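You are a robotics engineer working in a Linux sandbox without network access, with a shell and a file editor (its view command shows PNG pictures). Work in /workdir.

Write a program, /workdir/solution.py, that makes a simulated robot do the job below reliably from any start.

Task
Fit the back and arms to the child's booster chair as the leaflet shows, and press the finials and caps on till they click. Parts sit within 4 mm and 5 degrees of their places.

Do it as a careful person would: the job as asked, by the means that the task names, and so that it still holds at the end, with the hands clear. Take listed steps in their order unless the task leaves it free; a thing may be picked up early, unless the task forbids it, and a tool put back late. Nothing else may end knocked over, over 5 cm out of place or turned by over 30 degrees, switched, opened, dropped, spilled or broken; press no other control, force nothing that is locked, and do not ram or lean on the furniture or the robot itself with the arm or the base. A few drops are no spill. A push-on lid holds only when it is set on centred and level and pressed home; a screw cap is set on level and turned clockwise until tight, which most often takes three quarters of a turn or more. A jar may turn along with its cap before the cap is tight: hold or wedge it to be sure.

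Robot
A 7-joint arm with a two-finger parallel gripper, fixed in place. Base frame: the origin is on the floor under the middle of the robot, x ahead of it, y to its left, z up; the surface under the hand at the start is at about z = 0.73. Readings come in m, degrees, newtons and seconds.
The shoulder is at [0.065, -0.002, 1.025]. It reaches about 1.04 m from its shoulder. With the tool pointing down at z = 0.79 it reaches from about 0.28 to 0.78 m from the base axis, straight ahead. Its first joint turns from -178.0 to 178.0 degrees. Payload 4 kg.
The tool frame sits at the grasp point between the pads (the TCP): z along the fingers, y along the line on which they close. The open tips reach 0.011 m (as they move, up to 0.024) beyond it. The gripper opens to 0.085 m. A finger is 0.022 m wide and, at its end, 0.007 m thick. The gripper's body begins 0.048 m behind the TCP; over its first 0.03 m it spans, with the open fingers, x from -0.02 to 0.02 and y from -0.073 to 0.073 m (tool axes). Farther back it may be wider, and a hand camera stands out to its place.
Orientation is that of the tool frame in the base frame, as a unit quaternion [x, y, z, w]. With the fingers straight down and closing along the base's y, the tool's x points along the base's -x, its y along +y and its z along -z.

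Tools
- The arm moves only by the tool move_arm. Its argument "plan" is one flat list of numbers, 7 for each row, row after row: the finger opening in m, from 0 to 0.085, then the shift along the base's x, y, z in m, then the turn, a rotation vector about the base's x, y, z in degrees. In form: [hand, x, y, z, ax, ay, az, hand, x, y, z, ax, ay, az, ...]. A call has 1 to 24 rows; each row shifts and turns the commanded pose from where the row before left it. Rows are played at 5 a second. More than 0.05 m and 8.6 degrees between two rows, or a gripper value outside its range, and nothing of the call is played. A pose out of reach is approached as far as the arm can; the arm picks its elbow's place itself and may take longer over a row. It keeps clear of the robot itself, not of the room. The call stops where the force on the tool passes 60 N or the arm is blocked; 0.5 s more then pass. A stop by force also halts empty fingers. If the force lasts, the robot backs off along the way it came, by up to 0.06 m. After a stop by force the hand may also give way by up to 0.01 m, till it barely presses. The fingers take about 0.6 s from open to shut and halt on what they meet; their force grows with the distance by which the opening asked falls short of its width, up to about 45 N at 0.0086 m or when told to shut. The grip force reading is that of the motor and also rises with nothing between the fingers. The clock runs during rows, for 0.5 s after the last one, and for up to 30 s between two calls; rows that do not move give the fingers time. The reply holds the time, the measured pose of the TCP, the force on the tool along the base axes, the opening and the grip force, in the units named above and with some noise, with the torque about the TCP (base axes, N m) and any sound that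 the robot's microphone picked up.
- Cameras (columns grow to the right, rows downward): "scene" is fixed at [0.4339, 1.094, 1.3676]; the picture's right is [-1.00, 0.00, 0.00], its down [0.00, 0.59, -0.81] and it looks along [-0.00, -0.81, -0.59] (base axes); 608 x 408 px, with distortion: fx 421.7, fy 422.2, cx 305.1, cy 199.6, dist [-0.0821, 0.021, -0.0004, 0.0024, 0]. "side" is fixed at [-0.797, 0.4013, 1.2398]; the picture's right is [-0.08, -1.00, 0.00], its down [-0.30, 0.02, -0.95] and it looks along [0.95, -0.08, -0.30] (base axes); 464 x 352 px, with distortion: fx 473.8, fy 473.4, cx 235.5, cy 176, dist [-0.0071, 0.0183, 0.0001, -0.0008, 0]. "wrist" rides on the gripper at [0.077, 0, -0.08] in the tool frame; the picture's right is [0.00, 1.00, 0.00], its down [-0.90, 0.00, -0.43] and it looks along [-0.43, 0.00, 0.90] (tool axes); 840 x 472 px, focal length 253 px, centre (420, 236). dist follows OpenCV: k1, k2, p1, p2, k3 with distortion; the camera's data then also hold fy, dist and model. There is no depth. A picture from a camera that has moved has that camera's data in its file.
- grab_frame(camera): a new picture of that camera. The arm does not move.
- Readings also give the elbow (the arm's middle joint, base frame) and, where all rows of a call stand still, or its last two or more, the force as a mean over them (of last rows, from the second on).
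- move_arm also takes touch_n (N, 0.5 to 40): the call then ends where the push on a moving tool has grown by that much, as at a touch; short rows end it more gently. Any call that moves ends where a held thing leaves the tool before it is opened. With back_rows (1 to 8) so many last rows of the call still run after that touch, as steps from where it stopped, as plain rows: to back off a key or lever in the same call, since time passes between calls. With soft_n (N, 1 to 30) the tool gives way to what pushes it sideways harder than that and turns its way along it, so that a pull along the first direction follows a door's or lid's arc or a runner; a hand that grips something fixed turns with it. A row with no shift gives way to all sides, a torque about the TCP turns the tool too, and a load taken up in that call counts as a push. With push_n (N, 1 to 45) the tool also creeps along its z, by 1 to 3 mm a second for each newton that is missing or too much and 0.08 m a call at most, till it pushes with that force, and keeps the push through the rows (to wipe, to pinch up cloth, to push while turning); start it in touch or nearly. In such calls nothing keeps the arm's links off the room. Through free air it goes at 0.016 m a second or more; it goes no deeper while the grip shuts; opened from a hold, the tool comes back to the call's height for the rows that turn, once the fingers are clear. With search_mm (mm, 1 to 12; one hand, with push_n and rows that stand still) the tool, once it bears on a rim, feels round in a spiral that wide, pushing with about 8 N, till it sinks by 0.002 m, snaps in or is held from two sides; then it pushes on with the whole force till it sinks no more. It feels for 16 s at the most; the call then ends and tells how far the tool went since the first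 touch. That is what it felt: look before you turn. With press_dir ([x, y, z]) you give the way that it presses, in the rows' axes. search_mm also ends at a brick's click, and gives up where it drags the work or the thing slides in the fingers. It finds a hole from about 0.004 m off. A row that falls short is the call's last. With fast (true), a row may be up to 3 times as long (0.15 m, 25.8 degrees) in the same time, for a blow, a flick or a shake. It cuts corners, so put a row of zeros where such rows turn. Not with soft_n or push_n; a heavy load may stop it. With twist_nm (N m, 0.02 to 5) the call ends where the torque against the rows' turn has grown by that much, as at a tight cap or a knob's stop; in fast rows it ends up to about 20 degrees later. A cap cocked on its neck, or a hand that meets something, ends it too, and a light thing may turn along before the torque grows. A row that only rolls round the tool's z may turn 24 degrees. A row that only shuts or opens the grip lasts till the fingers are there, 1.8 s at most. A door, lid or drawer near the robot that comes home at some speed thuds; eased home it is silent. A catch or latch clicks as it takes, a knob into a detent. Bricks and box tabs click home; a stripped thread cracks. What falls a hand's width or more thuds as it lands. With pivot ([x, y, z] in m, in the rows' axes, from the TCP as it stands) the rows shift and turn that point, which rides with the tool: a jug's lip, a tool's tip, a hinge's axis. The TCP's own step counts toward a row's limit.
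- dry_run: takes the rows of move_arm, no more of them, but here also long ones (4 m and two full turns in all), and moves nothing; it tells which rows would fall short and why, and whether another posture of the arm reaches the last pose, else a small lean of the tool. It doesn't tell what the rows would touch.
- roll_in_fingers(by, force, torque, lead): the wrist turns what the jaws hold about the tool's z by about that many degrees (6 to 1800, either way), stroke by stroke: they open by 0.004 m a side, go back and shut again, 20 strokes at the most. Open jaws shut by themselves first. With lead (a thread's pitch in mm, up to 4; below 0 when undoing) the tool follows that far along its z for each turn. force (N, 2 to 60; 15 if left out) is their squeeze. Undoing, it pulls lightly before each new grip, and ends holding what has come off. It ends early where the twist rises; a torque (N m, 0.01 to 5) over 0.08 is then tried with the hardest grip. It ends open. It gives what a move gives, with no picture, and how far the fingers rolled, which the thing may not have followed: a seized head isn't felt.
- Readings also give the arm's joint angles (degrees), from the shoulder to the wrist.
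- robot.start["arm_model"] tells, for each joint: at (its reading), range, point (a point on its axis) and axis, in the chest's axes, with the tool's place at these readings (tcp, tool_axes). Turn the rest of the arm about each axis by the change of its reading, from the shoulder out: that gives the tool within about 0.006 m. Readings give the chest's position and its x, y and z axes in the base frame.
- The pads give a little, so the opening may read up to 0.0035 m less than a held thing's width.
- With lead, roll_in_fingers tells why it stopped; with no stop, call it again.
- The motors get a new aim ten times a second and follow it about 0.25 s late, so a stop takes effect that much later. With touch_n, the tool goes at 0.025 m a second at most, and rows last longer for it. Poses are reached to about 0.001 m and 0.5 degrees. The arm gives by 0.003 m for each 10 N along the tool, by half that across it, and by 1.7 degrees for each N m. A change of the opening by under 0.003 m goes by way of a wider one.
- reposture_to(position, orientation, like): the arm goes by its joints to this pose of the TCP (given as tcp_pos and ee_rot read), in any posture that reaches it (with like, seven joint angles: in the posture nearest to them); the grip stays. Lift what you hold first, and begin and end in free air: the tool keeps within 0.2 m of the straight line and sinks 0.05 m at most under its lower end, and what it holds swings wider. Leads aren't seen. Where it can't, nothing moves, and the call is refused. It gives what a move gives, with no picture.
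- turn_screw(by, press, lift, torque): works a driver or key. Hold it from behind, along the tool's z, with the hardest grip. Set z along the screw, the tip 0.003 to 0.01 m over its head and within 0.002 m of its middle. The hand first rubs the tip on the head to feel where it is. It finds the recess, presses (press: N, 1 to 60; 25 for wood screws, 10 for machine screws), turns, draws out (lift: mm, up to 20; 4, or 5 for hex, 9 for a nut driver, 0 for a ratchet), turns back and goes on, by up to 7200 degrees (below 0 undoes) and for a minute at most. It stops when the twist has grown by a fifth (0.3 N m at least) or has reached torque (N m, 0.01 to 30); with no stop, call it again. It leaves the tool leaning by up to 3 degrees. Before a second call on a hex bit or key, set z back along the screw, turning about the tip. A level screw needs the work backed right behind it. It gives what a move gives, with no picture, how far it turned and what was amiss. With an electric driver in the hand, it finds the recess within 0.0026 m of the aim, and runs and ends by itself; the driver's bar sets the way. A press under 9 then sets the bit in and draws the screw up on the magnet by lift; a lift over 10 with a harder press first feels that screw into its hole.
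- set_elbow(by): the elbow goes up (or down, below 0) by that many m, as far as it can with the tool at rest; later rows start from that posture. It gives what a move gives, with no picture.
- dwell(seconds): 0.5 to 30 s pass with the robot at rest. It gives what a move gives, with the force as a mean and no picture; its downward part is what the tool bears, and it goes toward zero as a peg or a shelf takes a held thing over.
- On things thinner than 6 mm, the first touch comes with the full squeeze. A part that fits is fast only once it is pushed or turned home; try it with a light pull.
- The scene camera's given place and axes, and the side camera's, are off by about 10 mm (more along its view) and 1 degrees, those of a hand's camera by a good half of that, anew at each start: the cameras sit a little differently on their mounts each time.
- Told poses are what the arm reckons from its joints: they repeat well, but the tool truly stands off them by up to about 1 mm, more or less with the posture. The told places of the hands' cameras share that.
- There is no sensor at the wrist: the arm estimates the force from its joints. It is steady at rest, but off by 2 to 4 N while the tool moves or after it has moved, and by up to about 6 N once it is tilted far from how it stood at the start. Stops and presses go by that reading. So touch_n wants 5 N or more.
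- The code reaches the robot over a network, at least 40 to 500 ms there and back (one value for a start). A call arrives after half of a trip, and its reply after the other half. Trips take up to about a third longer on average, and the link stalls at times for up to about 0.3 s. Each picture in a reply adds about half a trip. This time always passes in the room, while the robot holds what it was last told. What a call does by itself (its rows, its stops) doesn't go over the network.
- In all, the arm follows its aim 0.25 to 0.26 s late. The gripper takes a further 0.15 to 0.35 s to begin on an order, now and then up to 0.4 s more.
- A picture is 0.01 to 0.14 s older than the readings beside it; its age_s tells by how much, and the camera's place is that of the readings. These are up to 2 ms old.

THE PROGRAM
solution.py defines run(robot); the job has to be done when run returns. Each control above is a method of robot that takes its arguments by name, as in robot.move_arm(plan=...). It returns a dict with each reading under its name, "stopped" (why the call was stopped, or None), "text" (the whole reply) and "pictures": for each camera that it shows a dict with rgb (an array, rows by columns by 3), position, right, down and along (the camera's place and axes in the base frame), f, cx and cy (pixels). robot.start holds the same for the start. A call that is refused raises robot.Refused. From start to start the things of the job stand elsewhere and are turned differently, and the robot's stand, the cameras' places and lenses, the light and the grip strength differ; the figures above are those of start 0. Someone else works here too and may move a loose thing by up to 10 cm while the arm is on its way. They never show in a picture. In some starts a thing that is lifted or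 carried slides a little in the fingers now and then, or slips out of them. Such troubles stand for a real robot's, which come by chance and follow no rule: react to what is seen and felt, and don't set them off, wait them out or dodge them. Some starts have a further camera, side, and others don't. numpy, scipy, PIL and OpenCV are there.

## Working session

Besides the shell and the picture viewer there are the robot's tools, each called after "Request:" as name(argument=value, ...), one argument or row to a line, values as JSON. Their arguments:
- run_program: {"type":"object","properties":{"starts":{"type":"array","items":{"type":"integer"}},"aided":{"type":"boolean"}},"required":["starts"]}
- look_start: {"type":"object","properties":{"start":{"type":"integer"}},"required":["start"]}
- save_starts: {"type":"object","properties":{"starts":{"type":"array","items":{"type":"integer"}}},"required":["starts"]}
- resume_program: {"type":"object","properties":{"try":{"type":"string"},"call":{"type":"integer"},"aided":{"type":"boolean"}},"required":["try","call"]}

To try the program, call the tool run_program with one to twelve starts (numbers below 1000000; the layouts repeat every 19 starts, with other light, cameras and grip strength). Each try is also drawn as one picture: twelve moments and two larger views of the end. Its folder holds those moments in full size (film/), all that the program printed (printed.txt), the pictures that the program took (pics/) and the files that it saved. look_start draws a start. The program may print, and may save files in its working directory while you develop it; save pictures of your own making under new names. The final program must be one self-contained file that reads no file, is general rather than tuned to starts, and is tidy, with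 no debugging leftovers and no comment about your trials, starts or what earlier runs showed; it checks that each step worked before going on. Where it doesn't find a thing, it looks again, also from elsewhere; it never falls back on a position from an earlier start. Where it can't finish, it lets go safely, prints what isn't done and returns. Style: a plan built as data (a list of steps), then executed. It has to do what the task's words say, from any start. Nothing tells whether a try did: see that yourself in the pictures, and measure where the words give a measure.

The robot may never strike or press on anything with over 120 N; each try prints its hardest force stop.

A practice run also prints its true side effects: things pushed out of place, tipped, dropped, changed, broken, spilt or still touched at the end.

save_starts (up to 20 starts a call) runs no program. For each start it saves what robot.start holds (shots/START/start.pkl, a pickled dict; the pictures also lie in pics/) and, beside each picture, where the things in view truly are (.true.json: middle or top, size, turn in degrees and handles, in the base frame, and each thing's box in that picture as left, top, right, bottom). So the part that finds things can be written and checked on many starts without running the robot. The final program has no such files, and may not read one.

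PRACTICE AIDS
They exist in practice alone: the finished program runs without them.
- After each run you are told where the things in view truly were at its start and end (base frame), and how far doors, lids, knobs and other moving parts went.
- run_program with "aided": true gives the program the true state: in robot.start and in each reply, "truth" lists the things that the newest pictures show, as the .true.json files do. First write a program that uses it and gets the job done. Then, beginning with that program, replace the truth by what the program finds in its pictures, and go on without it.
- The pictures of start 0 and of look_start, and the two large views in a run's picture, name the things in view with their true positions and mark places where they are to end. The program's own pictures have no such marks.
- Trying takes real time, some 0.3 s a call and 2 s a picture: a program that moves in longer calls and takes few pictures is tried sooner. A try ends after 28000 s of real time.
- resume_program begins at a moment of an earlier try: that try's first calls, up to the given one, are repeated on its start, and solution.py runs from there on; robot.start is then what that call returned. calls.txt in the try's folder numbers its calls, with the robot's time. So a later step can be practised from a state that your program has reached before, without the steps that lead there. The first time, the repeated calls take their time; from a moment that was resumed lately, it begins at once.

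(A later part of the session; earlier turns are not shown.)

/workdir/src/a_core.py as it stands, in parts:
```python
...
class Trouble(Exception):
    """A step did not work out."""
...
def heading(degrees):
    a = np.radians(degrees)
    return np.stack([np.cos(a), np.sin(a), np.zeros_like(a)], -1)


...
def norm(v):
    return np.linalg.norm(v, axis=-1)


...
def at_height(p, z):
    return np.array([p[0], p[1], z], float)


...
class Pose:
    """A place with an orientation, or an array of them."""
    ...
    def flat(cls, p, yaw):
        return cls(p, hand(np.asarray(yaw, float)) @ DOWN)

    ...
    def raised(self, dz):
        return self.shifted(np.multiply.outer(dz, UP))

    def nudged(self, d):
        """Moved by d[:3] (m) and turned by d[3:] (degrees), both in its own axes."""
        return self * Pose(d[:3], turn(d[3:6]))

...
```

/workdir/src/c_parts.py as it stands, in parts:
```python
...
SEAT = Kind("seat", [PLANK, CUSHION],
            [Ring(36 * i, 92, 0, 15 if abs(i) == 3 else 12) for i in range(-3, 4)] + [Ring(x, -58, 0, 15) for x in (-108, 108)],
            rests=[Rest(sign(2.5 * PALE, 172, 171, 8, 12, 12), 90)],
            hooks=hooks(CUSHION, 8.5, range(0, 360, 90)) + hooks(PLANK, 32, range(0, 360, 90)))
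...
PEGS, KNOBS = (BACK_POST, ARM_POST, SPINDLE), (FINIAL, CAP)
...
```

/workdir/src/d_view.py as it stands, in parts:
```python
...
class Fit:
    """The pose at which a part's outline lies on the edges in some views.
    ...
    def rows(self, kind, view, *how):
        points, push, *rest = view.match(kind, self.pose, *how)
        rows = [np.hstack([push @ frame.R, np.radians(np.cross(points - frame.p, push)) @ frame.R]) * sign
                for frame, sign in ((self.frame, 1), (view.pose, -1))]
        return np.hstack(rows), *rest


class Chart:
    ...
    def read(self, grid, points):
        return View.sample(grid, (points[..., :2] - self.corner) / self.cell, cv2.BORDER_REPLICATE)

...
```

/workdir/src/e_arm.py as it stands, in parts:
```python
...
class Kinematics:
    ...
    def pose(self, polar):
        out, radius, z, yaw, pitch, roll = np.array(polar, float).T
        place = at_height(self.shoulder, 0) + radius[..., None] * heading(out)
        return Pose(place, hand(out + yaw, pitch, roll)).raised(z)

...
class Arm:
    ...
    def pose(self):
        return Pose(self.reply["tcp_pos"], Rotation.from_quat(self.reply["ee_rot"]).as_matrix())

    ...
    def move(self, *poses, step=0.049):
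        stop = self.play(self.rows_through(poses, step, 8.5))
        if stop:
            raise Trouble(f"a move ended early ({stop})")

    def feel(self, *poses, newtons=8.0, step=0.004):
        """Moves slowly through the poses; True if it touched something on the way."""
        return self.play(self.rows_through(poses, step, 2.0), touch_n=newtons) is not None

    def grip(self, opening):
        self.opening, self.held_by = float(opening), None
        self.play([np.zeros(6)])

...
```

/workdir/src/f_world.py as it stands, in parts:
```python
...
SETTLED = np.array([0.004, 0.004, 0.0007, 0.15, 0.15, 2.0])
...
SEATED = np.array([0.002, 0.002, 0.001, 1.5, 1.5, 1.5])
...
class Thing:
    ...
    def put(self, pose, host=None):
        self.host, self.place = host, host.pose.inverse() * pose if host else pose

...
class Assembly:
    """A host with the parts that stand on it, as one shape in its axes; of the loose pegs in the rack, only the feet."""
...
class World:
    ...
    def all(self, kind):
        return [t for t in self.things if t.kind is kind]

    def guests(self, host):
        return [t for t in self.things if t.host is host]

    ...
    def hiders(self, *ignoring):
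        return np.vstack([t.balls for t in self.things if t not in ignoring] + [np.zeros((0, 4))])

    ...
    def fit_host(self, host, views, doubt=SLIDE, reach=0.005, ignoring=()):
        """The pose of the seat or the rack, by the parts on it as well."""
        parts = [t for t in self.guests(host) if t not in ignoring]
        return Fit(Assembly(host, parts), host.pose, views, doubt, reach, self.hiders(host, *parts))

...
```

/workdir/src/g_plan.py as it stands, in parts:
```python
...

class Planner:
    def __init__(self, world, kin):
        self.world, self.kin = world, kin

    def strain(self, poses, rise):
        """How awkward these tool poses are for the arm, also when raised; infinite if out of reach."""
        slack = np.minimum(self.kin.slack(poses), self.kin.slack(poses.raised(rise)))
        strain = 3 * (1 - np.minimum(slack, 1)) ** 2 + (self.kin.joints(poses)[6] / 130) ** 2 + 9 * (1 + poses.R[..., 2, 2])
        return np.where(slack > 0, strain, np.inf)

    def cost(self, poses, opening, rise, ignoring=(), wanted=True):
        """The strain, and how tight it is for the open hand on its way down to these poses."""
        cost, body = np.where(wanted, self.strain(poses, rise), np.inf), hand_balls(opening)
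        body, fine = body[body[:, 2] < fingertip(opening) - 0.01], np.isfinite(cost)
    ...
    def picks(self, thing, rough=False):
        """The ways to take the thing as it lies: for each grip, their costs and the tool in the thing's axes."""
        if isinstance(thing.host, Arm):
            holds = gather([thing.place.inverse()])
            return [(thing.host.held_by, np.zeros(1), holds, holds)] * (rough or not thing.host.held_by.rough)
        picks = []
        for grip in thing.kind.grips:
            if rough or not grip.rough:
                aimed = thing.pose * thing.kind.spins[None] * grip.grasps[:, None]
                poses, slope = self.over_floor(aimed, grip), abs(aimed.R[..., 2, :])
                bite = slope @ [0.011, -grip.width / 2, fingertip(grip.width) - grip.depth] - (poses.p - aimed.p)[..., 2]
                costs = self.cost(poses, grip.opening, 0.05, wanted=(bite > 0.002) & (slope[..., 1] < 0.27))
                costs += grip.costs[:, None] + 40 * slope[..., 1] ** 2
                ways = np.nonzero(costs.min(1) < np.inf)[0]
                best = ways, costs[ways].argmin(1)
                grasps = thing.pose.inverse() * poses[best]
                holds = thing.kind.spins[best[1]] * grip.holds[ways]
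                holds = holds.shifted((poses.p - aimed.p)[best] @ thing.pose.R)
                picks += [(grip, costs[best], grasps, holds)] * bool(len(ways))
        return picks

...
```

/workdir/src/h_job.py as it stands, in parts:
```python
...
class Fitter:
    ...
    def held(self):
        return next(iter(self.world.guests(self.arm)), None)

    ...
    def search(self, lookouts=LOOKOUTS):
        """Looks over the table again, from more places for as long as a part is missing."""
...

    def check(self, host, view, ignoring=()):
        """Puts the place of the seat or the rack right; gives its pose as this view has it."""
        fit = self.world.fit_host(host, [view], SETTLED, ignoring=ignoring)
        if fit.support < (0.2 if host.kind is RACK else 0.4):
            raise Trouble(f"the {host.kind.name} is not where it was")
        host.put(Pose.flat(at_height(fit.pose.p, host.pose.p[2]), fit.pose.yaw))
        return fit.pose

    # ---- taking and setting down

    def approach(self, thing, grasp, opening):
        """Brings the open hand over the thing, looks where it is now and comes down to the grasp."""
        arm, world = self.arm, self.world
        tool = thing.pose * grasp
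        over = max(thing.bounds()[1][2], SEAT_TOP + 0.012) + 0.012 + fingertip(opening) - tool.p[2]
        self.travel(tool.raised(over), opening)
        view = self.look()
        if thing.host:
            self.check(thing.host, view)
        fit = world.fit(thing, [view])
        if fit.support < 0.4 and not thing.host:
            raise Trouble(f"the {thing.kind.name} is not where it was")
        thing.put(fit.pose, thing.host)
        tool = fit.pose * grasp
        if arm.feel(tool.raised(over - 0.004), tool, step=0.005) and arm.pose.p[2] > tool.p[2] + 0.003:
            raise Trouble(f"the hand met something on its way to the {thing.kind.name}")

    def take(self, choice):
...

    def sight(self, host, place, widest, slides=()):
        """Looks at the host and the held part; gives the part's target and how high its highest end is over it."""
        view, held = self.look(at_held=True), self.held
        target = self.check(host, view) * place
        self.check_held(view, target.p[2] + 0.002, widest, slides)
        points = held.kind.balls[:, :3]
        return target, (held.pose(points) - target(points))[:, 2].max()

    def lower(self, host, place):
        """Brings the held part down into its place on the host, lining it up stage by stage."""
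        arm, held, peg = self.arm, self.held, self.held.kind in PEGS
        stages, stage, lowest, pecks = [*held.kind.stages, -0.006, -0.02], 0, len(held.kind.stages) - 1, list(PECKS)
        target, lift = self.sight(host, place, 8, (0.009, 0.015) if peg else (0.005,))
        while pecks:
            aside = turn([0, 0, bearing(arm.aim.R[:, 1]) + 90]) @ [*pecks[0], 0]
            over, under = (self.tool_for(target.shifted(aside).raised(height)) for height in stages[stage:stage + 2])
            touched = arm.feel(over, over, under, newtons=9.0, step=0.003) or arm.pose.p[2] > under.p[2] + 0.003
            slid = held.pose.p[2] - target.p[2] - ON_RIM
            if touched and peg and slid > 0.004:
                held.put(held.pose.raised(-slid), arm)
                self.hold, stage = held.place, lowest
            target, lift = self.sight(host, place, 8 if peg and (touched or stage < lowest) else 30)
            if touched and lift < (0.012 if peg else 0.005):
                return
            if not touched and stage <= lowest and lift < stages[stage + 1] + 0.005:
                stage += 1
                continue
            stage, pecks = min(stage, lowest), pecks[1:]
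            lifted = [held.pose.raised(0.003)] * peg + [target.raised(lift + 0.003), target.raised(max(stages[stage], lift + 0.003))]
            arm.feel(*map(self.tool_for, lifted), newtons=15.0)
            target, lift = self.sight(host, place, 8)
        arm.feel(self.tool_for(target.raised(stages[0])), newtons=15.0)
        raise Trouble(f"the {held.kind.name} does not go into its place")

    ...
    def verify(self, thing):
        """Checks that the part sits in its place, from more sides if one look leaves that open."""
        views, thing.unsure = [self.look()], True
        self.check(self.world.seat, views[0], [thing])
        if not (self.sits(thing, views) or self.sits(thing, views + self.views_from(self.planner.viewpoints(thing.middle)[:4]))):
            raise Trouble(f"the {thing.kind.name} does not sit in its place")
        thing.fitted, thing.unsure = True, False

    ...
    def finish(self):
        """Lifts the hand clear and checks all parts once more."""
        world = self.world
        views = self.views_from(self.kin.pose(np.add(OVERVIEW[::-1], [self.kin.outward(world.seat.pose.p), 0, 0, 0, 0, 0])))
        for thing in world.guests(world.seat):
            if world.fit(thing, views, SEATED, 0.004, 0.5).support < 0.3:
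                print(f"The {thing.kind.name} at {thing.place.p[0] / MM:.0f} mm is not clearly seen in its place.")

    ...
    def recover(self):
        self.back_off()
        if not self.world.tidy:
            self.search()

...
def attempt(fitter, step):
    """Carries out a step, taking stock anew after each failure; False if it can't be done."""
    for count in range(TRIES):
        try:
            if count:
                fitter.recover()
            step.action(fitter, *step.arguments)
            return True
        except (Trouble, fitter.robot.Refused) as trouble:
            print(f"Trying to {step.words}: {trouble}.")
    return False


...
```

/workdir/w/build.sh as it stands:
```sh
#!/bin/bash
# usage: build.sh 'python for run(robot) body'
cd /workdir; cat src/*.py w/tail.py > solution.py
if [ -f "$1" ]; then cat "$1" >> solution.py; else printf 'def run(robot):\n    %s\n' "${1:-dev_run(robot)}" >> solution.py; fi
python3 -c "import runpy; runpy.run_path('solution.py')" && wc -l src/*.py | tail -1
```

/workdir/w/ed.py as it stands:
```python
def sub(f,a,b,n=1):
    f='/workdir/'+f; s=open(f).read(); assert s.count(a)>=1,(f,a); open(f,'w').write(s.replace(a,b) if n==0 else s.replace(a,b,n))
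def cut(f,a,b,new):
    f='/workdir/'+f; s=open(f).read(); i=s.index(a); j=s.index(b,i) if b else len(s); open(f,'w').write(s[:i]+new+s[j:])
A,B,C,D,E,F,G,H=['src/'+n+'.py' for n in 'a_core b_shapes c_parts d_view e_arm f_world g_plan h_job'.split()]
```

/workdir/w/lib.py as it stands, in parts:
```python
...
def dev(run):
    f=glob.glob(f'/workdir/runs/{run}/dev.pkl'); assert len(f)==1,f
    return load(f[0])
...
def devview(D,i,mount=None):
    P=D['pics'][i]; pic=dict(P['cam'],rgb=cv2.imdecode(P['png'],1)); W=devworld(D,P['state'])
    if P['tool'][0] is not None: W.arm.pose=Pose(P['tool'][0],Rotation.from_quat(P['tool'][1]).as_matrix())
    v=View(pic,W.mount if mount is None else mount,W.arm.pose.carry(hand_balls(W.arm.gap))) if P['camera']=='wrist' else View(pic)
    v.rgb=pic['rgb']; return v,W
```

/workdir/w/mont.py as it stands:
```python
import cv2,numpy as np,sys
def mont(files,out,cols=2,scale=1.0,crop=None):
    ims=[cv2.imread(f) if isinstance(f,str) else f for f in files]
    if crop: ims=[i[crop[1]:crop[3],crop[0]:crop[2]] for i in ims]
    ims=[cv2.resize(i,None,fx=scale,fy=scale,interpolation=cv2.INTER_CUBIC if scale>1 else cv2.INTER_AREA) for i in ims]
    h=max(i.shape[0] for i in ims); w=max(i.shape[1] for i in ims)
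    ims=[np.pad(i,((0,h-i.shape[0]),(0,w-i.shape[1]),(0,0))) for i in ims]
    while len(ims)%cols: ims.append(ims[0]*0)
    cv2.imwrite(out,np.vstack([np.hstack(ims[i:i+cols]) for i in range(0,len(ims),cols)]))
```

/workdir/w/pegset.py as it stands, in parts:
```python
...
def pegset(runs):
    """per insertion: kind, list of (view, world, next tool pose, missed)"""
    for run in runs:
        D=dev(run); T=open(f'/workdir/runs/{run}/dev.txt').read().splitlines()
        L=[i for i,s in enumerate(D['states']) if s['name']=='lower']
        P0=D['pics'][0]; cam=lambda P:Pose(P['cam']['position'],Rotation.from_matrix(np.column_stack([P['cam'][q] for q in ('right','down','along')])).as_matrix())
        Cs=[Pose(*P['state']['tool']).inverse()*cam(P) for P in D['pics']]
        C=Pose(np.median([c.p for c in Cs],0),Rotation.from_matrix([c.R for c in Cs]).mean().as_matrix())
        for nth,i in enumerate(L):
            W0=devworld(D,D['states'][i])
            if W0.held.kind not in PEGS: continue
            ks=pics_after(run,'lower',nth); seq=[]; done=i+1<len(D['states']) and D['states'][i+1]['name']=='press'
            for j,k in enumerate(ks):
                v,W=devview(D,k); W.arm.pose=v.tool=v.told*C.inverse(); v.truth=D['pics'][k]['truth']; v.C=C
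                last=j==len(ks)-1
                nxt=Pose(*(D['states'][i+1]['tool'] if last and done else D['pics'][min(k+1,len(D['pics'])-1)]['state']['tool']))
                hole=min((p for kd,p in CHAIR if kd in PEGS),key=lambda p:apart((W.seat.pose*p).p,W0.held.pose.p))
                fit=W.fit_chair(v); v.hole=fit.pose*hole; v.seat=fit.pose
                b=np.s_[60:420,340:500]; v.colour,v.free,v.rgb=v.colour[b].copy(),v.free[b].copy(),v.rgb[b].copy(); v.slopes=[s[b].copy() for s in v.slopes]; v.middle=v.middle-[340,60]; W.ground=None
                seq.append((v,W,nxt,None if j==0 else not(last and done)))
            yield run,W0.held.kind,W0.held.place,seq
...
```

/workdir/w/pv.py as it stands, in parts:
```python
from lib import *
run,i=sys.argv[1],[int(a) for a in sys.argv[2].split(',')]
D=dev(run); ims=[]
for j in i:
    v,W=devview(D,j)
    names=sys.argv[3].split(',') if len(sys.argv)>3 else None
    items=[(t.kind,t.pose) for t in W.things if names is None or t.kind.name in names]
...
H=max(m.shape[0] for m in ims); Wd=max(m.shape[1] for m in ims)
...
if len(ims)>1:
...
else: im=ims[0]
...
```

```bash
cd /workdir/w; cat > seatsup.py <<'E'
from lib import *
import re
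rng=np.random.default_rng(0); rows=[]
for run in sys.argv[1:]:
    D=dev(run); L=open(f'/workdir/runs/{run}/dev.txt').read().splitlines()
    idx=[int(re.search(r'PIC (\d+)',a).group(1)) for a,b in zip(L,L[1:]) if ' PIC ' in a and 'fit chair' in b]
    for i in idx[::4]:
        if run.endswith('113') and i>121: continue
        v,W=devview(D,i)
        for host in (W.seat,):
            p0=host.pose; out=[]
            for d in (0,0.012,0.03,0.07):
                host.put(p0.nudged([*(d*heading(rng.uniform(0,360)))[:2],0,0,0,rng.normal()*d*100]))
                A=Assembly(host,W.guests(host)); hid=W.hiders(host,*W.guests(host))
                f=Fit(A,host.pose,[v],SETTLED,0.005,hid); 
                g=Fit(host.kind,f.pose,[v],SETTLED*0,0.0012,W.hiders(host))
                out+=[f.support,g.support,g.count,norm(f.pose.p-p0.p)*1000]
            host.put(p0); rows.append([len(W.guests(host))]+out)
R=np.array(rows); np.save('d0.npy',R)
for lo,hi in ((0,4),(5,9),(10,16)):
    S=R[(R[:,0]>=lo)&(R[:,0]<=hi)]
    print(lo,hi,len(S))
    for k,n in enumerate(('true','12mm','30mm','70mm')):
        T=S[:,1+4*k:5+4*k]
        if k: T=T[T[:,3]>4]
        print('  ',n,len(T),'all',np.round(np.percentile(T[:,0],[0,5,50,95,100]),2),'seat only',np.round(np.percentile(T[:,1],[0,5,50,95,100]),2),np.percentile(T[:,2],[0,5,50]))
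E
time python3 seatsup.py 027_start113 027_start100 027_start108 027_start112 027_start105 027_start102 027_start110
```

```text
0 4 54
   true 54 all [0.62 0.66 0.83 0.94 0.97] seat only [0.62 0.7  0.88 0.96 0.98] [195.   240.15 346.5 ]
   12mm 48 all [0.06 0.09 0.23 0.45 0.5 ] seat only [0.06 0.07 0.27 0.49 0.58] [215.  238.2 356. ]
   30mm 54 all [0.03 0.05 0.11 0.29 0.43] seat only [0.03 0.05 0.11 0.35 0.43] [127.  214.3 355.5]
   70mm 54 all [0.05 0.07 0.1  0.26 0.44] seat only [0.05 0.06 0.1  0.27 0.48] [109.  187.1 321.5]
5 9 56
   true 56 all [0.55 0.58 0.76 0.84 0.87] seat only [0.58 0.63 0.79 0.91 0.95] [106.  117.5 325.5]
   12mm 54 all [0.07 0.1  0.21 0.37 0.41] seat only [0.02 0.06 0.23 0.48 0.53] [127.  141.4 324.5]
   30mm 56 all [0.04 0.06 0.11 0.2  0.29] seat only [0.03 0.04 0.1  0.24 0.4 ] [127.   173.25 322.  ]
   70mm 56 all [0.03 0.06 0.1  0.18 0.27] seat only [0.02 0.03 0.08 0.18 0.32] [ 53.  145.5 293. ]
10 16 42
   true 42 all [0.51 0.55 0.68 0.87 0.87] seat only [0.44 0.47 0.72 0.92 0.96] [ 63.   158.45 248.  ]
   12mm 41 all [0.07 0.08 0.2  0.41 0.56] seat only [0.03 0.06 0.24 0.48 0.62] [ 25. 162. 247.]
   30mm 42 all [0.06 0.06 0.12 0.39 0.46] seat only [0.04 0.05 0.12 0.48 0.5 ] [ 57. 163. 241.]
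   70mm 42 all [0.04 0.05 0.09 0.14 0.41] seat only [0.02 0.04 0.07 0.18 0.41] [ 27.   145.05 239.  ]
real	0m56.835s
user	1m49.065s
sys	0m0.641s
```

```bash
cd /workdir; grep -h 'fit chair' runs/027_*/dev.txt runs/026_*/dev.txt | awk '{for(i=1;i<=NF;i++) if($i=="sup") print $(i+1)}' | sort -n | awk '{a[NR]=$1} END{print NR, a[1],a[5],a[10],a[20],a[40],a[80],a[int(NR/2)]}'; for s in 102 105 108; do grep -n -B7 '!!  take the hand' runs/027_start$s/dev.txt | head -8 | cut -c1-200; done;  grep -n -B8 '!!  take the finial' runs/027_start108/dev.txt | cut -c1-200
```

```text
1643 0.28 0.35 0.39 0.45 0.49 0.52 0.75
451-[234 424.0]     fit chair  sup 0.81 n 605 [ 0.3  0.5 -0.9  0.1 -0.2 -0.1] lean 0.2
452-[234 424.0]     fit chair  sup 0.81 n 608 [-0.  -0.  -0.9  0.1 -0.2 -0. ] lean 0.2
453-[234 424.0] == fit (state 90) crest rail 
454-[234 424.0] == take (state 91) cost 3.6 crest rail 0 None
455-[235 428.5]   move 14  [0.6095 0.8232] [-23  17  10   1] F [0.5, 4.9, 3.7] T [-0.28, 0.16, 0.02] gap 34.8
456-[236 428.5] PIC 79 wrist
457-[237 430.1]   move 13 {'touch_n': 8.0} [0.6104 0.823 ] [-23  16  10   1] F [-0.6, -0.3, -0.1] T [0.2, -0.01, -0.15] gap 34.8 stopped in row 3: TOUCH; the commanded pose now lies on the row's line,
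458:[237 430.1] !!  take the hand met something on its way to the crest rail
434-[220 434.7]     fit chair  sup 0.64 n 1012 [ 0.2  0.2 -0.9 -0.1  0.1 -0. ] lean 0.2
435-[220 434.7]     fit chair  sup 0.64 n 1007 [ 0.  -0.  -0.9 -0.1  0.1 -0. ] lean 0.2
436-[220 434.7] == fit (state 88) crest rail 
437-[220 434.7] == take (state 89) cost 6.1 crest rail 0 None
438-[221 439.4]   move 13  [0.5944 0.8226] [ 21  26 -10   0] F [-0.6, 3.9, 1.7] T [-0.66, -0.27, 0.16] gap 34.8
439-[222 439.4] PIC 73 wrist
440-[223 441.6]   move 12 {'touch_n': 8.0} [0.5933 0.8099] [ 21  25 -10   1] F [-0.3, 0.3, -1.2] T [0.04, -0.16, 0.13] gap 34.8 stopped in row 5: TOUCH; the commanded pose now lies on the row's line, 
441:[223 441.6] !!  take the hand met something on its way to the crest rail
491-[260 491.0]     fit chair  sup 0.80 n 491 [ 0.4  0.4 -0.7  0.1 -0.1 -0.1] lean 0.2
492-[260 491.0]     fit chair  sup 0.79 n 489 [ 0.   0.  -0.6  0.1 -0.1  0. ] lean 0.2
493-[260 491.0] == fit (state 92) crest rail 
494-[260 491.0] == take (state 93) cost 6.3 crest rail 0 None
495-[261 495.5]   move 13  [0.6939 0.8227] [14 38 10 14] F [-0.8, 1.8, 0.8] T [-0.22, 0.05, 0.06] gap 34.9
496-[262 495.5] PIC 92 wrist
497-[263 497.6]   move 13 {'touch_n': 8.0} [0.6904 0.8144] [14 38 10 15] F [-1.1, 2.4, -1.5] T [-0.32, 0.01, -0.35] gap 34.9 stopped in row 5: TOUCH; the commanded pose now lies on the row's line, as 
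498:[263 497.6] !!  take the hand met something on its way to the crest rail
26-[ 15  29.4]     find_loose cap [0.647 0.325 0.738] lean 0 None TRUE 
27-[ 15  29.4] == draw_seat_near (state 1)
28-[ 15  29.4] == rearrange (state 2) finial  
29-[ 15  29.4] == take (state 3) cost 1.4 finial 0 None
30-[ 16  47.3]   move 8  [0.4213 0.823 ] [51 -6  0  0] F [2.2, 0.0, -0.7] T [0.01, 0.44, 0.04] gap 36.5
31-[ 17  47.3] PIC 6 wrist
32-[ 18  51.3]   move 14 {'touch_n': 8.0} [0.4223 0.756 ] [51 -6  0  0] F [-0.2, -1.6, -0.2] T [0.11, 0.1, 0.03] gap 36.5
33-[ 19  52.8]   move 1  [0.4225 0.7565] [51 -6  0  0] F [0.3, -0.8, -0.4] T [0.06, 0.21, 0.08] gap 0.0
34:[ 19  52.8] !!  take the finial is not between the fingers
```

```bash
cd /workdir; for d in runs/01[89]_* runs/02[0-4]_*; do [ -f $d/dev.txt ] && echo "$d aided=$(grep -c 'true-held' $d/dev.txt) $(grep -i 'slip' $d/dev.txt | head -2 | cut -c1-70 | tr '\n' ' ')"; done | grep -i slip; grep -h 'TOUCH' runs/027_*/dev.txt | python3 -c "
import sys,re,numpy as np
F=np.array([eval(re.search(r'F (\[.*?\])',l).group(1)) for l in sys.stdin]); n=np.linalg.norm(F,axis=1); print(len(n),np.histogram(n,[0,1,2,3,4,5,6,8,10,15,20,50]))"; cd w; python3 pv.py 027_start108 6,7,10,11 && echo drawn
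```

```text
runs/021_start2 aided=24 [ 94 159.2] !!  fit the part slipped out of the fingers 
runs/021_start42 aided=15 [ 32  77.0] !!  set_down the part slipped out of the fingers [ 32  77.0] !!  rearrange the part slipped out of the fingers 
runs/021_start9 aided=32 [216 379.5] !!  take the part slipped out of the fingers [216 379.5] !!  fit the part slipped out of the fingers 
runs/024_start2 aided=14 [ 67 144.8] !!  fit the part slipped out of the fingers 
142 (array([ 9, 61, 49, 20,  3,  0,  0,  0,  0,  0,  0]), array([ 0,  1,  2,  3,  4,  5,  6,  8, 10, 15, 20, 50]))
drawn
```

```bash
cd /workdir; grep -B5 -m1 'slipped' runs/021_start2/dev.txt | cut -c1-230; echo; grep -B4 -m1 'slipped' runs/021_start9/dev.txt | cut -c1-230; echo; grep -A8 -m2 '== take.*arm post' runs/026_start2/dev.txt | grep 'move\|==' | cut -c1-150; grep -h -o 'heard: .*' runs/027_*/dev.txt | sort | uniq -c
```

```text
[ 90 150.4]     fit arm post  sup 0.59 n 58 [ 0.1  0.  -0.1 -0.1  0.7 -0. ] lean 0.7
[ 91 153.3]   move 7 {'touch_n': 8.0} [0.4517 0.858 ] [41  5 -1  0] F [-0.5, -0.3, 0.1] T [-0.02, 0.02, -0.06] gap 24.8
[ 92 154.7]   move 1  [0.4517 0.8579] [41  5 -1  0] F [0.3, -0.6, 0.2] T [0.03, 0.17, -0.03] gap 10.0
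[ 93 156.1]   move 3  [0.452  0.8981] [41  5 -1  0] F [0.1, -1.3, 1.1] T [0.07, 0.09, -0.09] gap 10.0
[ 94 159.2]   move 10  [0.5387 0.918 ] [72  2  0  1] F [0.7, -0.3, 1.4] T [-0.02, 0.09, -0.11] gap 0.0
[ 94 159.2] !!  fit the part slipped out of the fingers

[213 373.1]     fit finial  sup 1.00 n 33 [-0.1 -0.1  0.   0.   0.   0. ] lean 0.0
[214 377.0]   move 14 {'touch_n': 8.0} [0.7066 0.7569] [ 41 -41   0   0] F [-0.3, 0.7, 3.6] T [0.07, -0.06, 0.05] gap 37.2
[215 378.2]   move 1  [0.7076 0.757 ] [ 41 -41   0   0] F [-0.5, 0.3, 2.6] T [0.08, -0.05, -0.05] gap 22.8
[216 379.5]   move 3  [0.7069 0.7967] [ 41 -41   0   0] F [-0.4, 0.2, 1.6] T [0.07, -0.09, -0.03] gap 0.0
[216 379.5] !!  take the part slipped out of the fingers

[ 45 100.0] == take (state 18) cost 0.2 arm post 0 None
[ 46 103.8]   move 8  [0.4523 0.8913] [41  5  0 -1] F [-0.2, -0.7, -0.2] T [0.08, 0.06, -0.17] gap 24.8
[ 48 107.2]   move 7 {'touch_n': 8.0} [0.454  0.8582] [41  5 -1 -1] F [-0.3, -1.8, 0.1] T [0.13, -0.02, -0.19] gap 24.8
[ 49 108.6]   move 1  [0.454  0.8581] [41  5 -1 -1] F [-1.0, -1.0, 0.2] T [0.0, -0.14, -0.15] gap 10.0
[ 50 110.1]   move 3  [0.4542 0.8983] [41  5 -1 -1] F [0.0, -1.4, -0.4] T [0.05, -0.1, -0.08] gap 10.0
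[ 50 110.1] == set_down (state 19) cost 0.2 arm post 0 seat
[ 51 113.2]   move 10  [0.5414 0.9202] [72  2 -1  0] F [-0.7, -1.8, 0.7] T [0.26, -0.11, 0.02] gap 10.0
[ 60 125.5] == take (state 25) cost 0.2 arm post 0 None
[ 61 129.3]   move 10  [0.4566 0.8908] [35 -4  0 -1] F [-0.3, -1.1, 0.5] T [0.21, 0.01, -0.05] gap 24.8
[ 63 132.2]   move 8 {'touch_n': 8.0} [0.4598 0.8583] [35 -4 -1  1] F [-0.7, -1.7, 1.9] T [0.18, 0.04, -0.12] gap 24.8
[ 64 133.5]   move 1  [0.4598 0.8582] [35 -4 -1  1] F [0.1, -1.5, 0.8] T [0.13, 0.13, -0.15] gap 10.0
[ 65 135.1]   move 3  [0.4597 0.8986] [35 -4 -1  1] F [0.7, -0.3, -0.2] T [-0.08, 0.04, -0.09] gap 10.0
[ 65 135.1] == set_down (state 26) cost 0.2 arm post 0 seat
[ 66 136.6]   move 4  [0.482  0.9211] [49 -4  0  0] F [1.3, -1.0, -0.3] T [0.09, 0.18, -0.1] gap 10.0
      1 heard: pop, pop, thud
     17 heard: snap
     25 heard: snap stopped in row 10: TOUCH; the commanded pose now lies on the row's line, as far along as the tool got
      1 heard: thud
```

View /workdir/w/a.png

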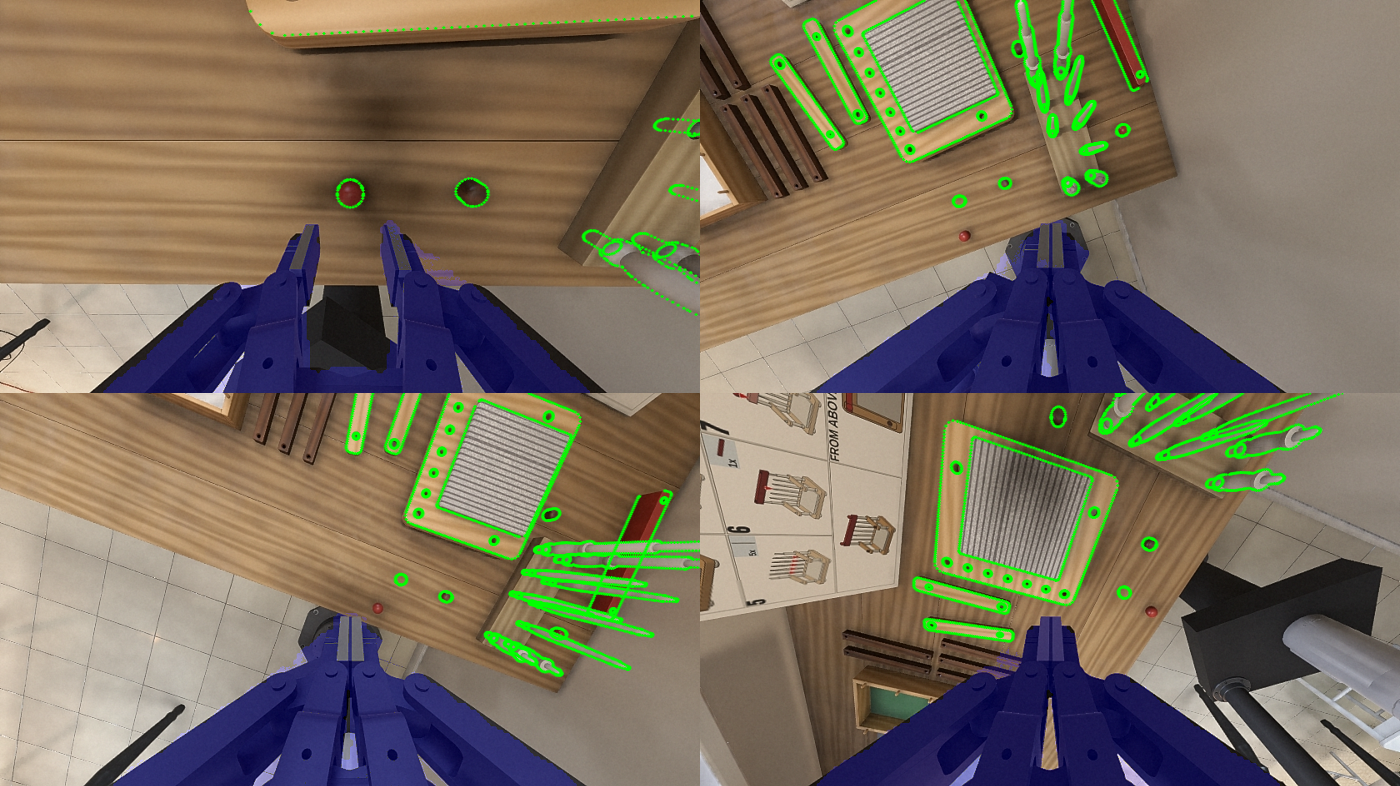

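```bash
cd /workdir; grep 'fit chair' runs/027_*/dev.txt runs/026_*/dev.txt | awk '{for(i=1;i<=NF;i++) if($i=="sup" && $(i+1)<0.46) print substr($1,6,13),$(i+1),$(i+3)}' | tr '\n' ';'; cd w; python3 - <<'E'
from ed import *
cut(H,"    def check(self, host","    # ---- taking",'''    def check(self, host, view, least=0.15, ignoring=()):
        """Puts the place of the seat or the rack right; gives its pose as this view has it."""
        fit = self.world.fit_host(host, [view], SETTLED, ignoring=ignoring)
        if fit.support < least * (1 if host.kind is SEAT else 0.7):
            raise Trouble(f"the {host.kind.name} is not where it was")
        host.put(Pose.flat(at_height(fit.pose.p, host.pose.p[2]), fit.pose.yaw))
        return fit.pose

''')
sub(H,"self.check(thing.host, view)","self.check(thing.host, view, 0.3)")
sub(H,'''        if arm.feel(tool.raised(over - 0.004), tool, step=0.005) and arm.pose.p[2] > tool.p[2] + 0.003:
            raise Trouble(f"the hand met something on its way to the {thing.kind.name}")
''','''        arm.move(tool.raised(over - 0.004), step=0.01)
        if all(arm.feel(tool, newtons=newtons, step=0.005) and arm.pose.p[2] > tool.p[2] + 0.003 for newtons in (8.0, 12.0)):
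            raise Trouble(f"the hand met something on its way to the {thing.kind.name}")
''')
sub(H,"def sight(self, host, place, widest, slides=()):","def sight(self, host, place, widest, slides=(), least=0.15):")
sub(H,"target = self.check(host, view) * place","target = self.check(host, view, least) * place")
sub(H,"target, lift = self.sight(host, place, 8, (0.009, 0.015) if peg else (0.005,))","clicks, (target, lift) = arm.clicks, self.sight(host, place, 8, (0.009, 0.015) if peg else (0.005,), 0.3)")
sub(H,"            slid = held.pose.p[2]","            if arm.clicks > clicks and held.kind in KNOBS:\n                return\n            slid = held.pose.p[2]")
sub(H,"self.check(self.world.seat, views[0], [thing])","self.check(self.world.seat, views[0], ignoring=[thing])")
sub(H,'''            if world.fit(thing, views, SEATED, 0.004, 0.5).support < 0.3:
''','''            fit = world.fit(thing, views, SEATED, 0.004, 0.5)
            if fit.support < 0.2 and fit.count > 60:
''')
sub(H,"            if count:\n                fitter.recover()","            fitter.planner.unrest = 2.0 * count\n            if count:\n                fitter.recover()")
sub(G,'''class Planner:
    def __init__(self, world, kin):
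        self.world, self.kin = world, kin
''','''class Planner:
    """Weighs ways to handle things; with unrest it varies its grasps, so as not to repeat one that has failed."""

    def __init__(self, world, kin):
        self.world, self.kin, self.unrest = world, kin, 0.0
''')
sub(G,"costs += grip.costs[:, None] + 40 * slope[..., 1] ** 2","costs += grip.costs[:, None] + 40 * slope[..., 1] ** 2\n                costs += self.unrest * np.random.default_rng(int(self.unrest)).random((len(costs), 1))")
E
./build.sh 'dev_run(robot,drops=0.3)'
```

```text
027_start101/ 0.39 160;027_start103/ 0.45 176;027_start103/ 0.43 955;027_start105/ 0.38 145;027_start109/ 0.37 135;027_start109/ 0.44 177;027_start112/ 0.41 152;027_start113/ 0.35 130;027_start113/ 0.45 1034;027_start113/ 0.42 1027;027_start113/ 0.40 1034;027_start113/ 0.28 911;027_start113/ 0.30 882;027_start113/ 0.30 894;026_start12/d 0.42 142;026_start12/d 0.32 211;026_start12/d 0.44 1107;026_start12/d 0.43 1004;026_start2/de 0.36 153;026_start42/d 0.39 183;026_start9/de 0.44 149; 1847 total
```

Request:
run_program(
  starts=[0,1,2,3,4,8],
  aided=true,
)

```text
start 0: the program ran to its end; ended at 542 s after 186 calls; force stops 0; side effects: none; picture: runs/028_start0/film.png
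truly, at the start (base frame, m): booster chair seat middle [0.449, 0.43, 0.759], turned -40.0 degrees; chair back post middle [0.659, 0.289, 0.844], turned -44.0 degrees; chair back post middle [0.624, 0.322, 0.844], turned -44.0 degrees; chair arm post middle [0.52, 0.145, 0.795], turned -44.0 degrees; chair arm post middle [0.485, 0.178, 0.795], turned -44.0 degrees; chair spindle middle [0.624, 0.253, 0.826], turned -44.0 degrees; chair spindle middle [0.59, 0.286, 0.826], turned -44.0 degrees; chair spindle middle [0.589, 0.217, 0.826], turned -44.0 degrees; chair spindle middle [0.555, 0.25, 0.826], turned -44.0 degrees; chair spindle middle [0.555, 0.181, 0.826], turned -44.0 degrees; chair armrest middle [0.374, 0.622, 0.736], turned -45.0 degrees; chair armrest middle [0.254, 0.598, 0.736], turned -35.0 degrees; red crest rail middle [0.716, 0.211, 0.747], turned -137.0 degrees; red chair finial middle [0.393, 0.157, 0.741], turned 110.0 degrees; red chair finial middle [0.114, 0.45, 0.741], turned 40.0 degrees; dark armrest cap middle [0.254, 0.502, 0.738], turned 113.0 degrees
truly, at the end (base frame, m): booster chair seat middle [0.458, 0.397, 0.759], turned -40.0 degrees; chair back post middle [0.434, 0.536, 0.864], turned -26.0 degrees; chair back post middle [0.439, 0.424, 0.896], turned 29.0 degrees; chair arm post middle [0.52, 0.145, 0.795], turned -44.0 degrees; chair arm post middle [0.485, 0.178, 0.795], turned -44.0 degrees; chair spindle middle [0.624, 0.253, 0.826], turned -44.0 degrees; chair spindle middle [0.59, 0.286, 0.826], turned -44.0 degrees; chair spindle middle [0.589, 0.217, 0.826], turned -44.0 degrees; chair spindle middle [0.555, 0.25, 0.826], turned -44.0 degrees; chair spindle middle [0.555, 0.181, 0.826], turned -44.0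 degrees; chair armrest middle [0.374, 0.622, 0.736], turned -45.0 degrees; chair armrest middle [0.254, 0.598, 0.736], turned -35.0 degrees; red crest rail middle [0.716, 0.211, 0.747], turned -137.0 degrees; red chair finial middle [0.393, 0.157, 0.741], turned 110.0 degrees; red chair finial middle [0.114, 0.45, 0.741], turned 40.0 degrees; dark armrest cap middle [0.254, 0.502, 0.738], turned 113.0 degrees
Trying to draw the seat within reach: the seat is not where it was.
Trying to fit the back post at -108 mm: forced drop.
Trying to fit the back post at 108 mm: no back post was found.
Trying to fit the back post at 108 mm: no back post was found.
Trying to fit the back post at 108 mm: no back post was found.
Trying to fit the back post at 108 mm: no back post was found.
GAVE UP at step 4 542.3

start 1: the program ran to its end; ended at 659 s after 329 calls; force stops 0; side effects: none; picture: runs/028_start1/film.png
truly, at the start (base frame, m): booster chair seat middle [0.391, 0.461, 0.759], turned -136.0 degrees; chair back post middle [0.549, 0.321, 0.844], turned -37.0 degrees; chair back post middle [0.51, 0.35, 0.844], turned -37.0 degrees; chair arm post middle [0.429, 0.161, 0.795], turned -37.0 degrees; chair arm post middle [0.39, 0.19, 0.795], turned -37.0 degrees; chair spindle middle [0.519, 0.281, 0.826], turned -37.0 degrees; chair spindle middle [0.48, 0.31, 0.826], turned -37.0 degrees; chair spindle middle [0.489, 0.241, 0.826], turned -37.0 degrees; chair spindle middle [0.45, 0.27, 0.826], turned -37.0 degrees; chair spindle middle [0.459, 0.201, 0.826], turned -37.0 degrees; chair armrest middle [0.305, 0.717, 0.736], turned -48.0 degrees; chair armrest middle [0.142, 0.62, 0.736], turned 33.0 degrees; red crest rail middle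 [0.586, 0.223, 0.747], turned 46.0 degrees; red chair finial middle [0.265, 0.283, 0.741], turned -27.0 degrees; red chair finial middle [0.196, 0.418, 0.741], turned 69.0 degrees; dark armrest cap middle [0.25, 0.331, 0.738], turned -41.0 degrees
truly, at the end (base frame, m): booster chair seat middle [0.391, 0.461, 0.759], turned -136.0 degrees; chair back post middle [0.377, 0.319, 0.864], turned -32.0 degrees; chair back post middle [0.533, 0.469, 0.864], turned 45.0 degrees; chair arm post middle [0.429, 0.578, 0.815], turned 29.0 degrees; chair arm post middle [0.273, 0.427, 0.815], turned -1.0 degrees; chair spindle middle [0.507, 0.444, 0.846], turned -48.0 degrees; chair spindle middle [0.481, 0.42, 0.846], turned -16.0 degrees; chair spindle middle [0.403, 0.344, 0.846], turned 14.0 degrees; chair spindle middle [0.429, 0.369, 0.846], turned -12.0 degrees; chair spindle middle [0.455, 0.394, 0.846], turned -16.0 degrees; chair armrest middle [0.321, 0.378, 0.857], turned -136.0 degrees; chair armrest middle [0.475, 0.529, 0.857], turned -136.0 degrees; red crest rail middle [0.558, 0.262, 0.74], turned 57.0 degrees; red chair finial middle [0.265, 0.283, 0.741], turned -27.0 degrees; red chair finial middle [0.196, 0.418, 0.741], turned 69.0 degrees; dark armrest cap middle [0.25, 0.331, 0.738], turned -41.0 degrees
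Trying to fit the spindle at 36 mm: forced drop.
Trying to fit the spindle at -72 mm: forced drop.
Trying to fit the crest rail at 0 mm: forced drop.
Trying to fit the crest rail at 0 mm: there is no way to bring the crest rail to its place.
Trying to fit the crest rail at 0 mm: there is no way to bring the crest rail to its place.
Trying to fit the crest rail at 0 mm: there is no way to bring the crest rail to its place.
GAVE UP at step 14 658.4

start 2: the program ran to its end; ended at 784 s after 356 calls; force stops 0; side effects: none; picture: runs/028_start2/film.png
truly, at the start (base frame, m): booster chair seat middle [0.34, 0.482, 0.759], turned -45.0 degrees; chair back post middle [0.574, 0.41, 0.844], turned -44.0 degrees; chair back post middle [0.54, 0.443, 0.844], turned -44.0 degrees; chair arm post middle [0.435, 0.266, 0.795], turned -44.0 degrees; chair arm post middle [0.401, 0.3, 0.795], turned -44.0 degrees; chair spindle middle [0.539, 0.374, 0.826], turned -44.0 degrees; chair spindle middle [0.505, 0.407, 0.826], turned -44.0 degrees; chair spindle middle [0.505, 0.338, 0.826], turned -44.0 degrees; chair spindle middle [0.47, 0.371, 0.826], turned -44.0 degrees; chair spindle middle [0.47, 0.302, 0.826], turned -44.0 degrees; chair armrest middle [0.325, 0.713, 0.736], turned -52.0 degrees; chair armrest middle [0.255, 0.757, 0.736], turned -47.0 degrees; red crest rail middle [0.596, 0.294, 0.747], turned 59.0 degrees; red chair finial middle [0.192, 0.58, 0.741], turned 86.0 degrees; red chair finial middle [0.277, 0.279, 0.741], turned -107.0 degrees; dark armrest cap middle [0.434, 0.638, 0.738], turned -125.0 degrees
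truly, at the end (base frame, m): booster chair seat middle [0.34, 0.482, 0.759], turned -45.0 degrees; chair back post middle [0.481, 0.47, 0.864], turned -33.0 degrees; chair back post middle [0.329, 0.623, 0.864], turned 0.0 degrees; chair arm post middle [0.376, 0.364, 0.815], turned -34.0 degrees; chair arm post middle [0.223, 0.517, 0.815], turned -15.0 degrees; chair spindle middle [0.38, 0.572, 0.846], turned 30.0 degrees; chair spindle middle [0.431, 0.521, 0.846], turned 15.0 degrees; chair spindle middle [0.443, 0.388, 0.737], turned 153.0 degrees; chair spindle middle [0.354, 0.597, 0.846], turned 31.0 degrees; chair spindle middle [0.405, 0.546, 0.846], turned -16.0 degrees; chair armrest middle [0.271, 0.565, 0.857], turned -45.0 degrees; chair armrest middle [0.423, 0.412, 0.857], turned -45.0 degrees; red crest rail middle [0.596, 0.294, 0.747], turned 59.0 degrees; red chair finial middle [0.192, 0.58, 0.741], turned 86.0 degrees; red chair finial middle [0.277, 0.279, 0.741], turned -107.0 degrees; dark armrest cap middle [0.434, 0.638, 0.738], turned -125.0 degrees
Trying to fit the back post at 108 mm: forced drop.
Trying to fit the armrest at -108 mm: forced drop.
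Trying to fit the spindle at 72 mm: forced drop.
Trying to fit the spindle at 72 mm: no spindle was found.
Trying to fit the spindle at 72 mm: no spindle was found.
Trying to fit the spindle at 72 mm: no spindle was found.
GAVE UP at step 13 784.2

start 3: the program ran to its end; ended at 278 s after 112 calls; force stops 0; side effects: none; picture: runs/028_start3/film.png
truly, at the start (base frame, m): booster chair seat middle [0.488, 0.411, 0.759], turned -46.0 degrees; chair back post middle [0.673, 0.278, 0.844], turned -48.0 degrees; chair back post middle [0.641, 0.314, 0.844], turned -48.0 degrees; chair arm post middle [0.525, 0.144, 0.795], turned -48.0 degrees; chair arm post middle [0.492, 0.18, 0.795], turned -48.0 degrees; chair spindle middle [0.636, 0.245, 0.826], turned -48.0 degrees; chair spindle middle [0.604, 0.28, 0.826], turned -48.0 degrees; chair spindle middle [0.599, 0.211, 0.826], turned -48.0 degrees; chair spindle middle [0.567, 0.247, 0.826], turned -48.0 degrees; chair spindle middle [0.562, 0.178, 0.826], turned -48.0 degrees; chair armrest middle [0.246, 0.519, 0.736], turned 58.0 degrees; chair armrest middle [0.407, 0.65, 0.736], turned -25.0 degrees; red crest rail middle [0.736, 0.227, 0.747], turned 57.0 degrees; red chair finial middle [0.328, 0.321, 0.741], turned 69.0 degrees; red chair finial middle [0.414, 0.25, 0.741], turned -32.0 degrees; dark armrest cap middle [0.236, 0.374, 0.738], turned 167.0 degrees
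truly, at the end (base frame, m): booster chair seat middle [0.454, 0.379, 0.759], turned -46.0 degrees; chair back post middle [0.673, 0.278, 0.844], turned -48.0 degrees; chair back post middle [0.615, 0.6, 0.742], turned -122.0 degrees; chair arm post middle [0.525, 0.144, 0.795], turned -48.0 degrees; chair arm post middle [0.492, 0.18, 0.795], turned -48.0 degrees; chair spindle middle [0.636, 0.245, 0.826], turned -48.0 degrees; chair spindle middle [0.604, 0.28, 0.826], turned -48.0 degrees; chair spindle middle [0.599, 0.211, 0.826], turned -48.0 degrees; chair spindle middle [0.567, 0.247, 0.826], turned -48.0 degrees; chair spindle middle [0.562, 0.178, 0.826], turned -48.0 degrees; chair armrest middle [0.246, 0.519, 0.736], turned 58.0 degrees; chair armrest middle [0.407, 0.65, 0.736], turned -25.0 degrees; red crest rail middle [0.736, 0.227, 0.747], turned 57.0 degrees; red chair finial middle [0.241, 0.445, 0.741], turned 92.0 degrees; red chair finial middle [0.581, 0.1, 0.741], turned -67.0 degrees; dark armrest cap middle [0.236, 0.374, 0.738], turned 167.0 degrees
Trying to fit the back post at -108 mm: forced drop.
Trying to fit the back post at -108 mm: there is no clear way.
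Trying to fit the back post at -108 mm: there is no clear way.
Trying to fit the back post at -108 mm: there is no clear way.
GAVE UP at step 3 278.2

start 4: the program ran to its end; ended at 592 s after 257 calls; force stops 0; side effects: none; picture: runs/028_start4/film.png
truly, at the start (base frame, m): booster chair seat middle [0.411, 0.411, 0.759], turned -45.0 degrees; chair back post middle [0.652, 0.309, 0.844], turned -47.0 degrees; chair back post middle [0.62, 0.345, 0.844], turned -47.0 degrees; chair arm post middle [0.505, 0.174, 0.795], turned -47.0 degrees; chair arm post middle [0.473, 0.209, 0.795], turned -47.0 degrees; chair spindle middle [0.616, 0.275, 0.826], turned -47.0 degrees; chair spindle middle [0.583, 0.311, 0.826], turned -47.0 degrees; chair spindle middle [0.579, 0.241, 0.826], turned -47.0 degrees; chair spindle middle [0.546, 0.277, 0.826], turned -47.0 degrees; chair spindle middle [0.542, 0.208, 0.826], turned -47.0 degrees; chair armrest middle [0.565, 0.491, 0.736], turned -134.0 degrees; chair armrest middle [0.355, 0.65, 0.736], turned -75.0 degrees; red crest rail middle [0.667, 0.235, 0.747], turned 39.0 degrees; red chair finial middle [0.234, 0.36, 0.741], turned 40.0 degrees; red chair finial middle [0.285, 0.526, 0.741], turned -48.0 degrees; dark armrest cap middle [0.263, 0.304, 0.738], turned 91.0 degrees
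truly, at the end (base frame, m): booster chair seat middle [0.367, 0.367, 0.759], turned -45.0 degrees; chair back post middle [0.509, 0.356, 0.864], turned -30.0 degrees; chair back post middle [0.356, 0.508, 0.864], turned 53.0 degrees; chair arm post middle [0.16, 0.487, 0.742], turned -134.0 degrees; chair arm post middle [0.473, 0.209, 0.795], turned -47.0 degrees; chair spindle middle [0.616, 0.275, 0.826], turned -47.0 degrees; chair spindle middle [0.583, 0.311, 0.826], turned -47.0 degrees; chair spindle middle [0.579, 0.241, 0.826], turned -47.0 degrees; chair spindle middle [0.546, 0.277, 0.826], turned -47.0 degrees; chair spindle middle [0.542, 0.208, 0.826], turned -47.0 degrees; chair armrest middle [0.566, 0.492, 0.736], turned -134.0 degrees; chair armrest middle [0.355, 0.65, 0.736], turned -75.0 degrees; red crest rail middle [0.667, 0.235, 0.747], turned 39.0 degrees; red chair finial middle [0.211, 0.508, 0.741], turned 53.0 degrees; red chair finial middle [0.285, 0.526, 0.741], turned -48.0 degrees; dark armrest cap middle [0.152, 0.435, 0.738], turned 109.0 degrees
Trying to fit the back post at -108 mm: the part slipped out of the fingers.
Trying to fit the arm post at -108 mm: the part slipped out of the fingers.
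Trying to fit the arm post at -108 mm: the arm post is not between the fingers.
Trying to fit the arm post at -108 mm: the arm post is not between the fingers.
Trying to fit the arm post at -108 mm: the arm post is not between the fingers.
GAVE UP at step 5 591.7

start 8: the program ran to its end; ended at 616 s after 233 calls; force stops 0; side effects: booster arm post0 on the floor; picture: runs/028_start8/film.png
truly, at the start (base frame, m): booster chair seat middle [0.374, 0.442, 0.759], turned -45.0 degrees; chair back post middle [0.623, 0.361, 0.844], turned -44.0 degrees; chair back post middle [0.589, 0.395, 0.844], turned -44.0 degrees; chair arm post middle [0.483, 0.218, 0.795], turned -44.0 degrees; chair arm post middle [0.449, 0.252, 0.795], turned -44.0 degrees; chair spindle middle [0.588, 0.326, 0.826], turned -44.0 degrees; chair spindle middle [0.554, 0.359, 0.826], turned -44.0 degrees; chair spindle middle [0.553, 0.29, 0.826], turned -44.0 degrees; chair spindle middle [0.519, 0.323, 0.826], turned -44.0 degrees; chair spindle middle [0.518, 0.254, 0.826], turned -44.0 degrees; chair armrest middle [0.537, 0.533, 0.736], turned -147.0 degrees; chair armrest middle [0.343, 0.746, 0.736], turned -47.0 degrees; red crest rail middle [0.611, 0.24, 0.747], turned 33.0 degrees; red chair finial middle [0.13, 0.545, 0.741], turned 91.0 degrees; red chair finial middle [0.177, 0.37, 0.741], turned 151.0 degrees; dark armrest cap middle [0.212, 0.537, 0.738], turned 18.0 degrees
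truly, at the end (base frame, m): booster chair seat middle [0.374, 0.442, 0.759], turned -45.0 degrees; chair back post middle [0.516, 0.43, 0.864], turned -31.0 degrees; chair back post middle [0.364, 0.584, 0.864], turned 18.0 degrees; chair arm post middle [0.252, -0.146, 0.012], turned -43.0 degrees; chair arm post middle [0.257, 0.478, 0.815], turned -6.0 degrees; chair spindle middle [0.588, 0.325, 0.826], turned -44.0 degrees; chair spindle middle [0.554, 0.359, 0.826], turned -44.0 degrees; chair spindle middle [0.554, 0.289, 0.826], turned -44.0 degrees; chair spindle middle [0.519, 0.323, 0.826], turned -44.0 degrees; chair spindle middle [0.519, 0.253, 0.826], turned -44.0 degrees; chair armrest middle [0.537, 0.533, 0.736], turned -147.0 degrees; chair armrest middle [0.343, 0.746, 0.736], turned -47.0 degrees; red crest rail middle [0.611, 0.24, 0.747], turned 33.0 degrees; red chair finial middle [0.13, 0.545, 0.741], turned 91.0 degrees; red chair finial middle [0.177, 0.37, 0.741], turned 151.0 degrees; dark armrest cap middle [0.212, 0.537, 0.738], turned 18.0 degrees
Trying to fit the back post at -108 mm: forced drop.
Trying to fit the arm post at -108 mm: forced drop.
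Trying to fit the arm post at 108 mm: forced drop.
Trying to fit the arm post at 108 mm: no arm post was found.
Trying to fit the arm post at 108 mm: no arm post was found.
Trying to fit the arm post at 108 mm: no arm post was found.
GAVE UP at step 6 615.3
```

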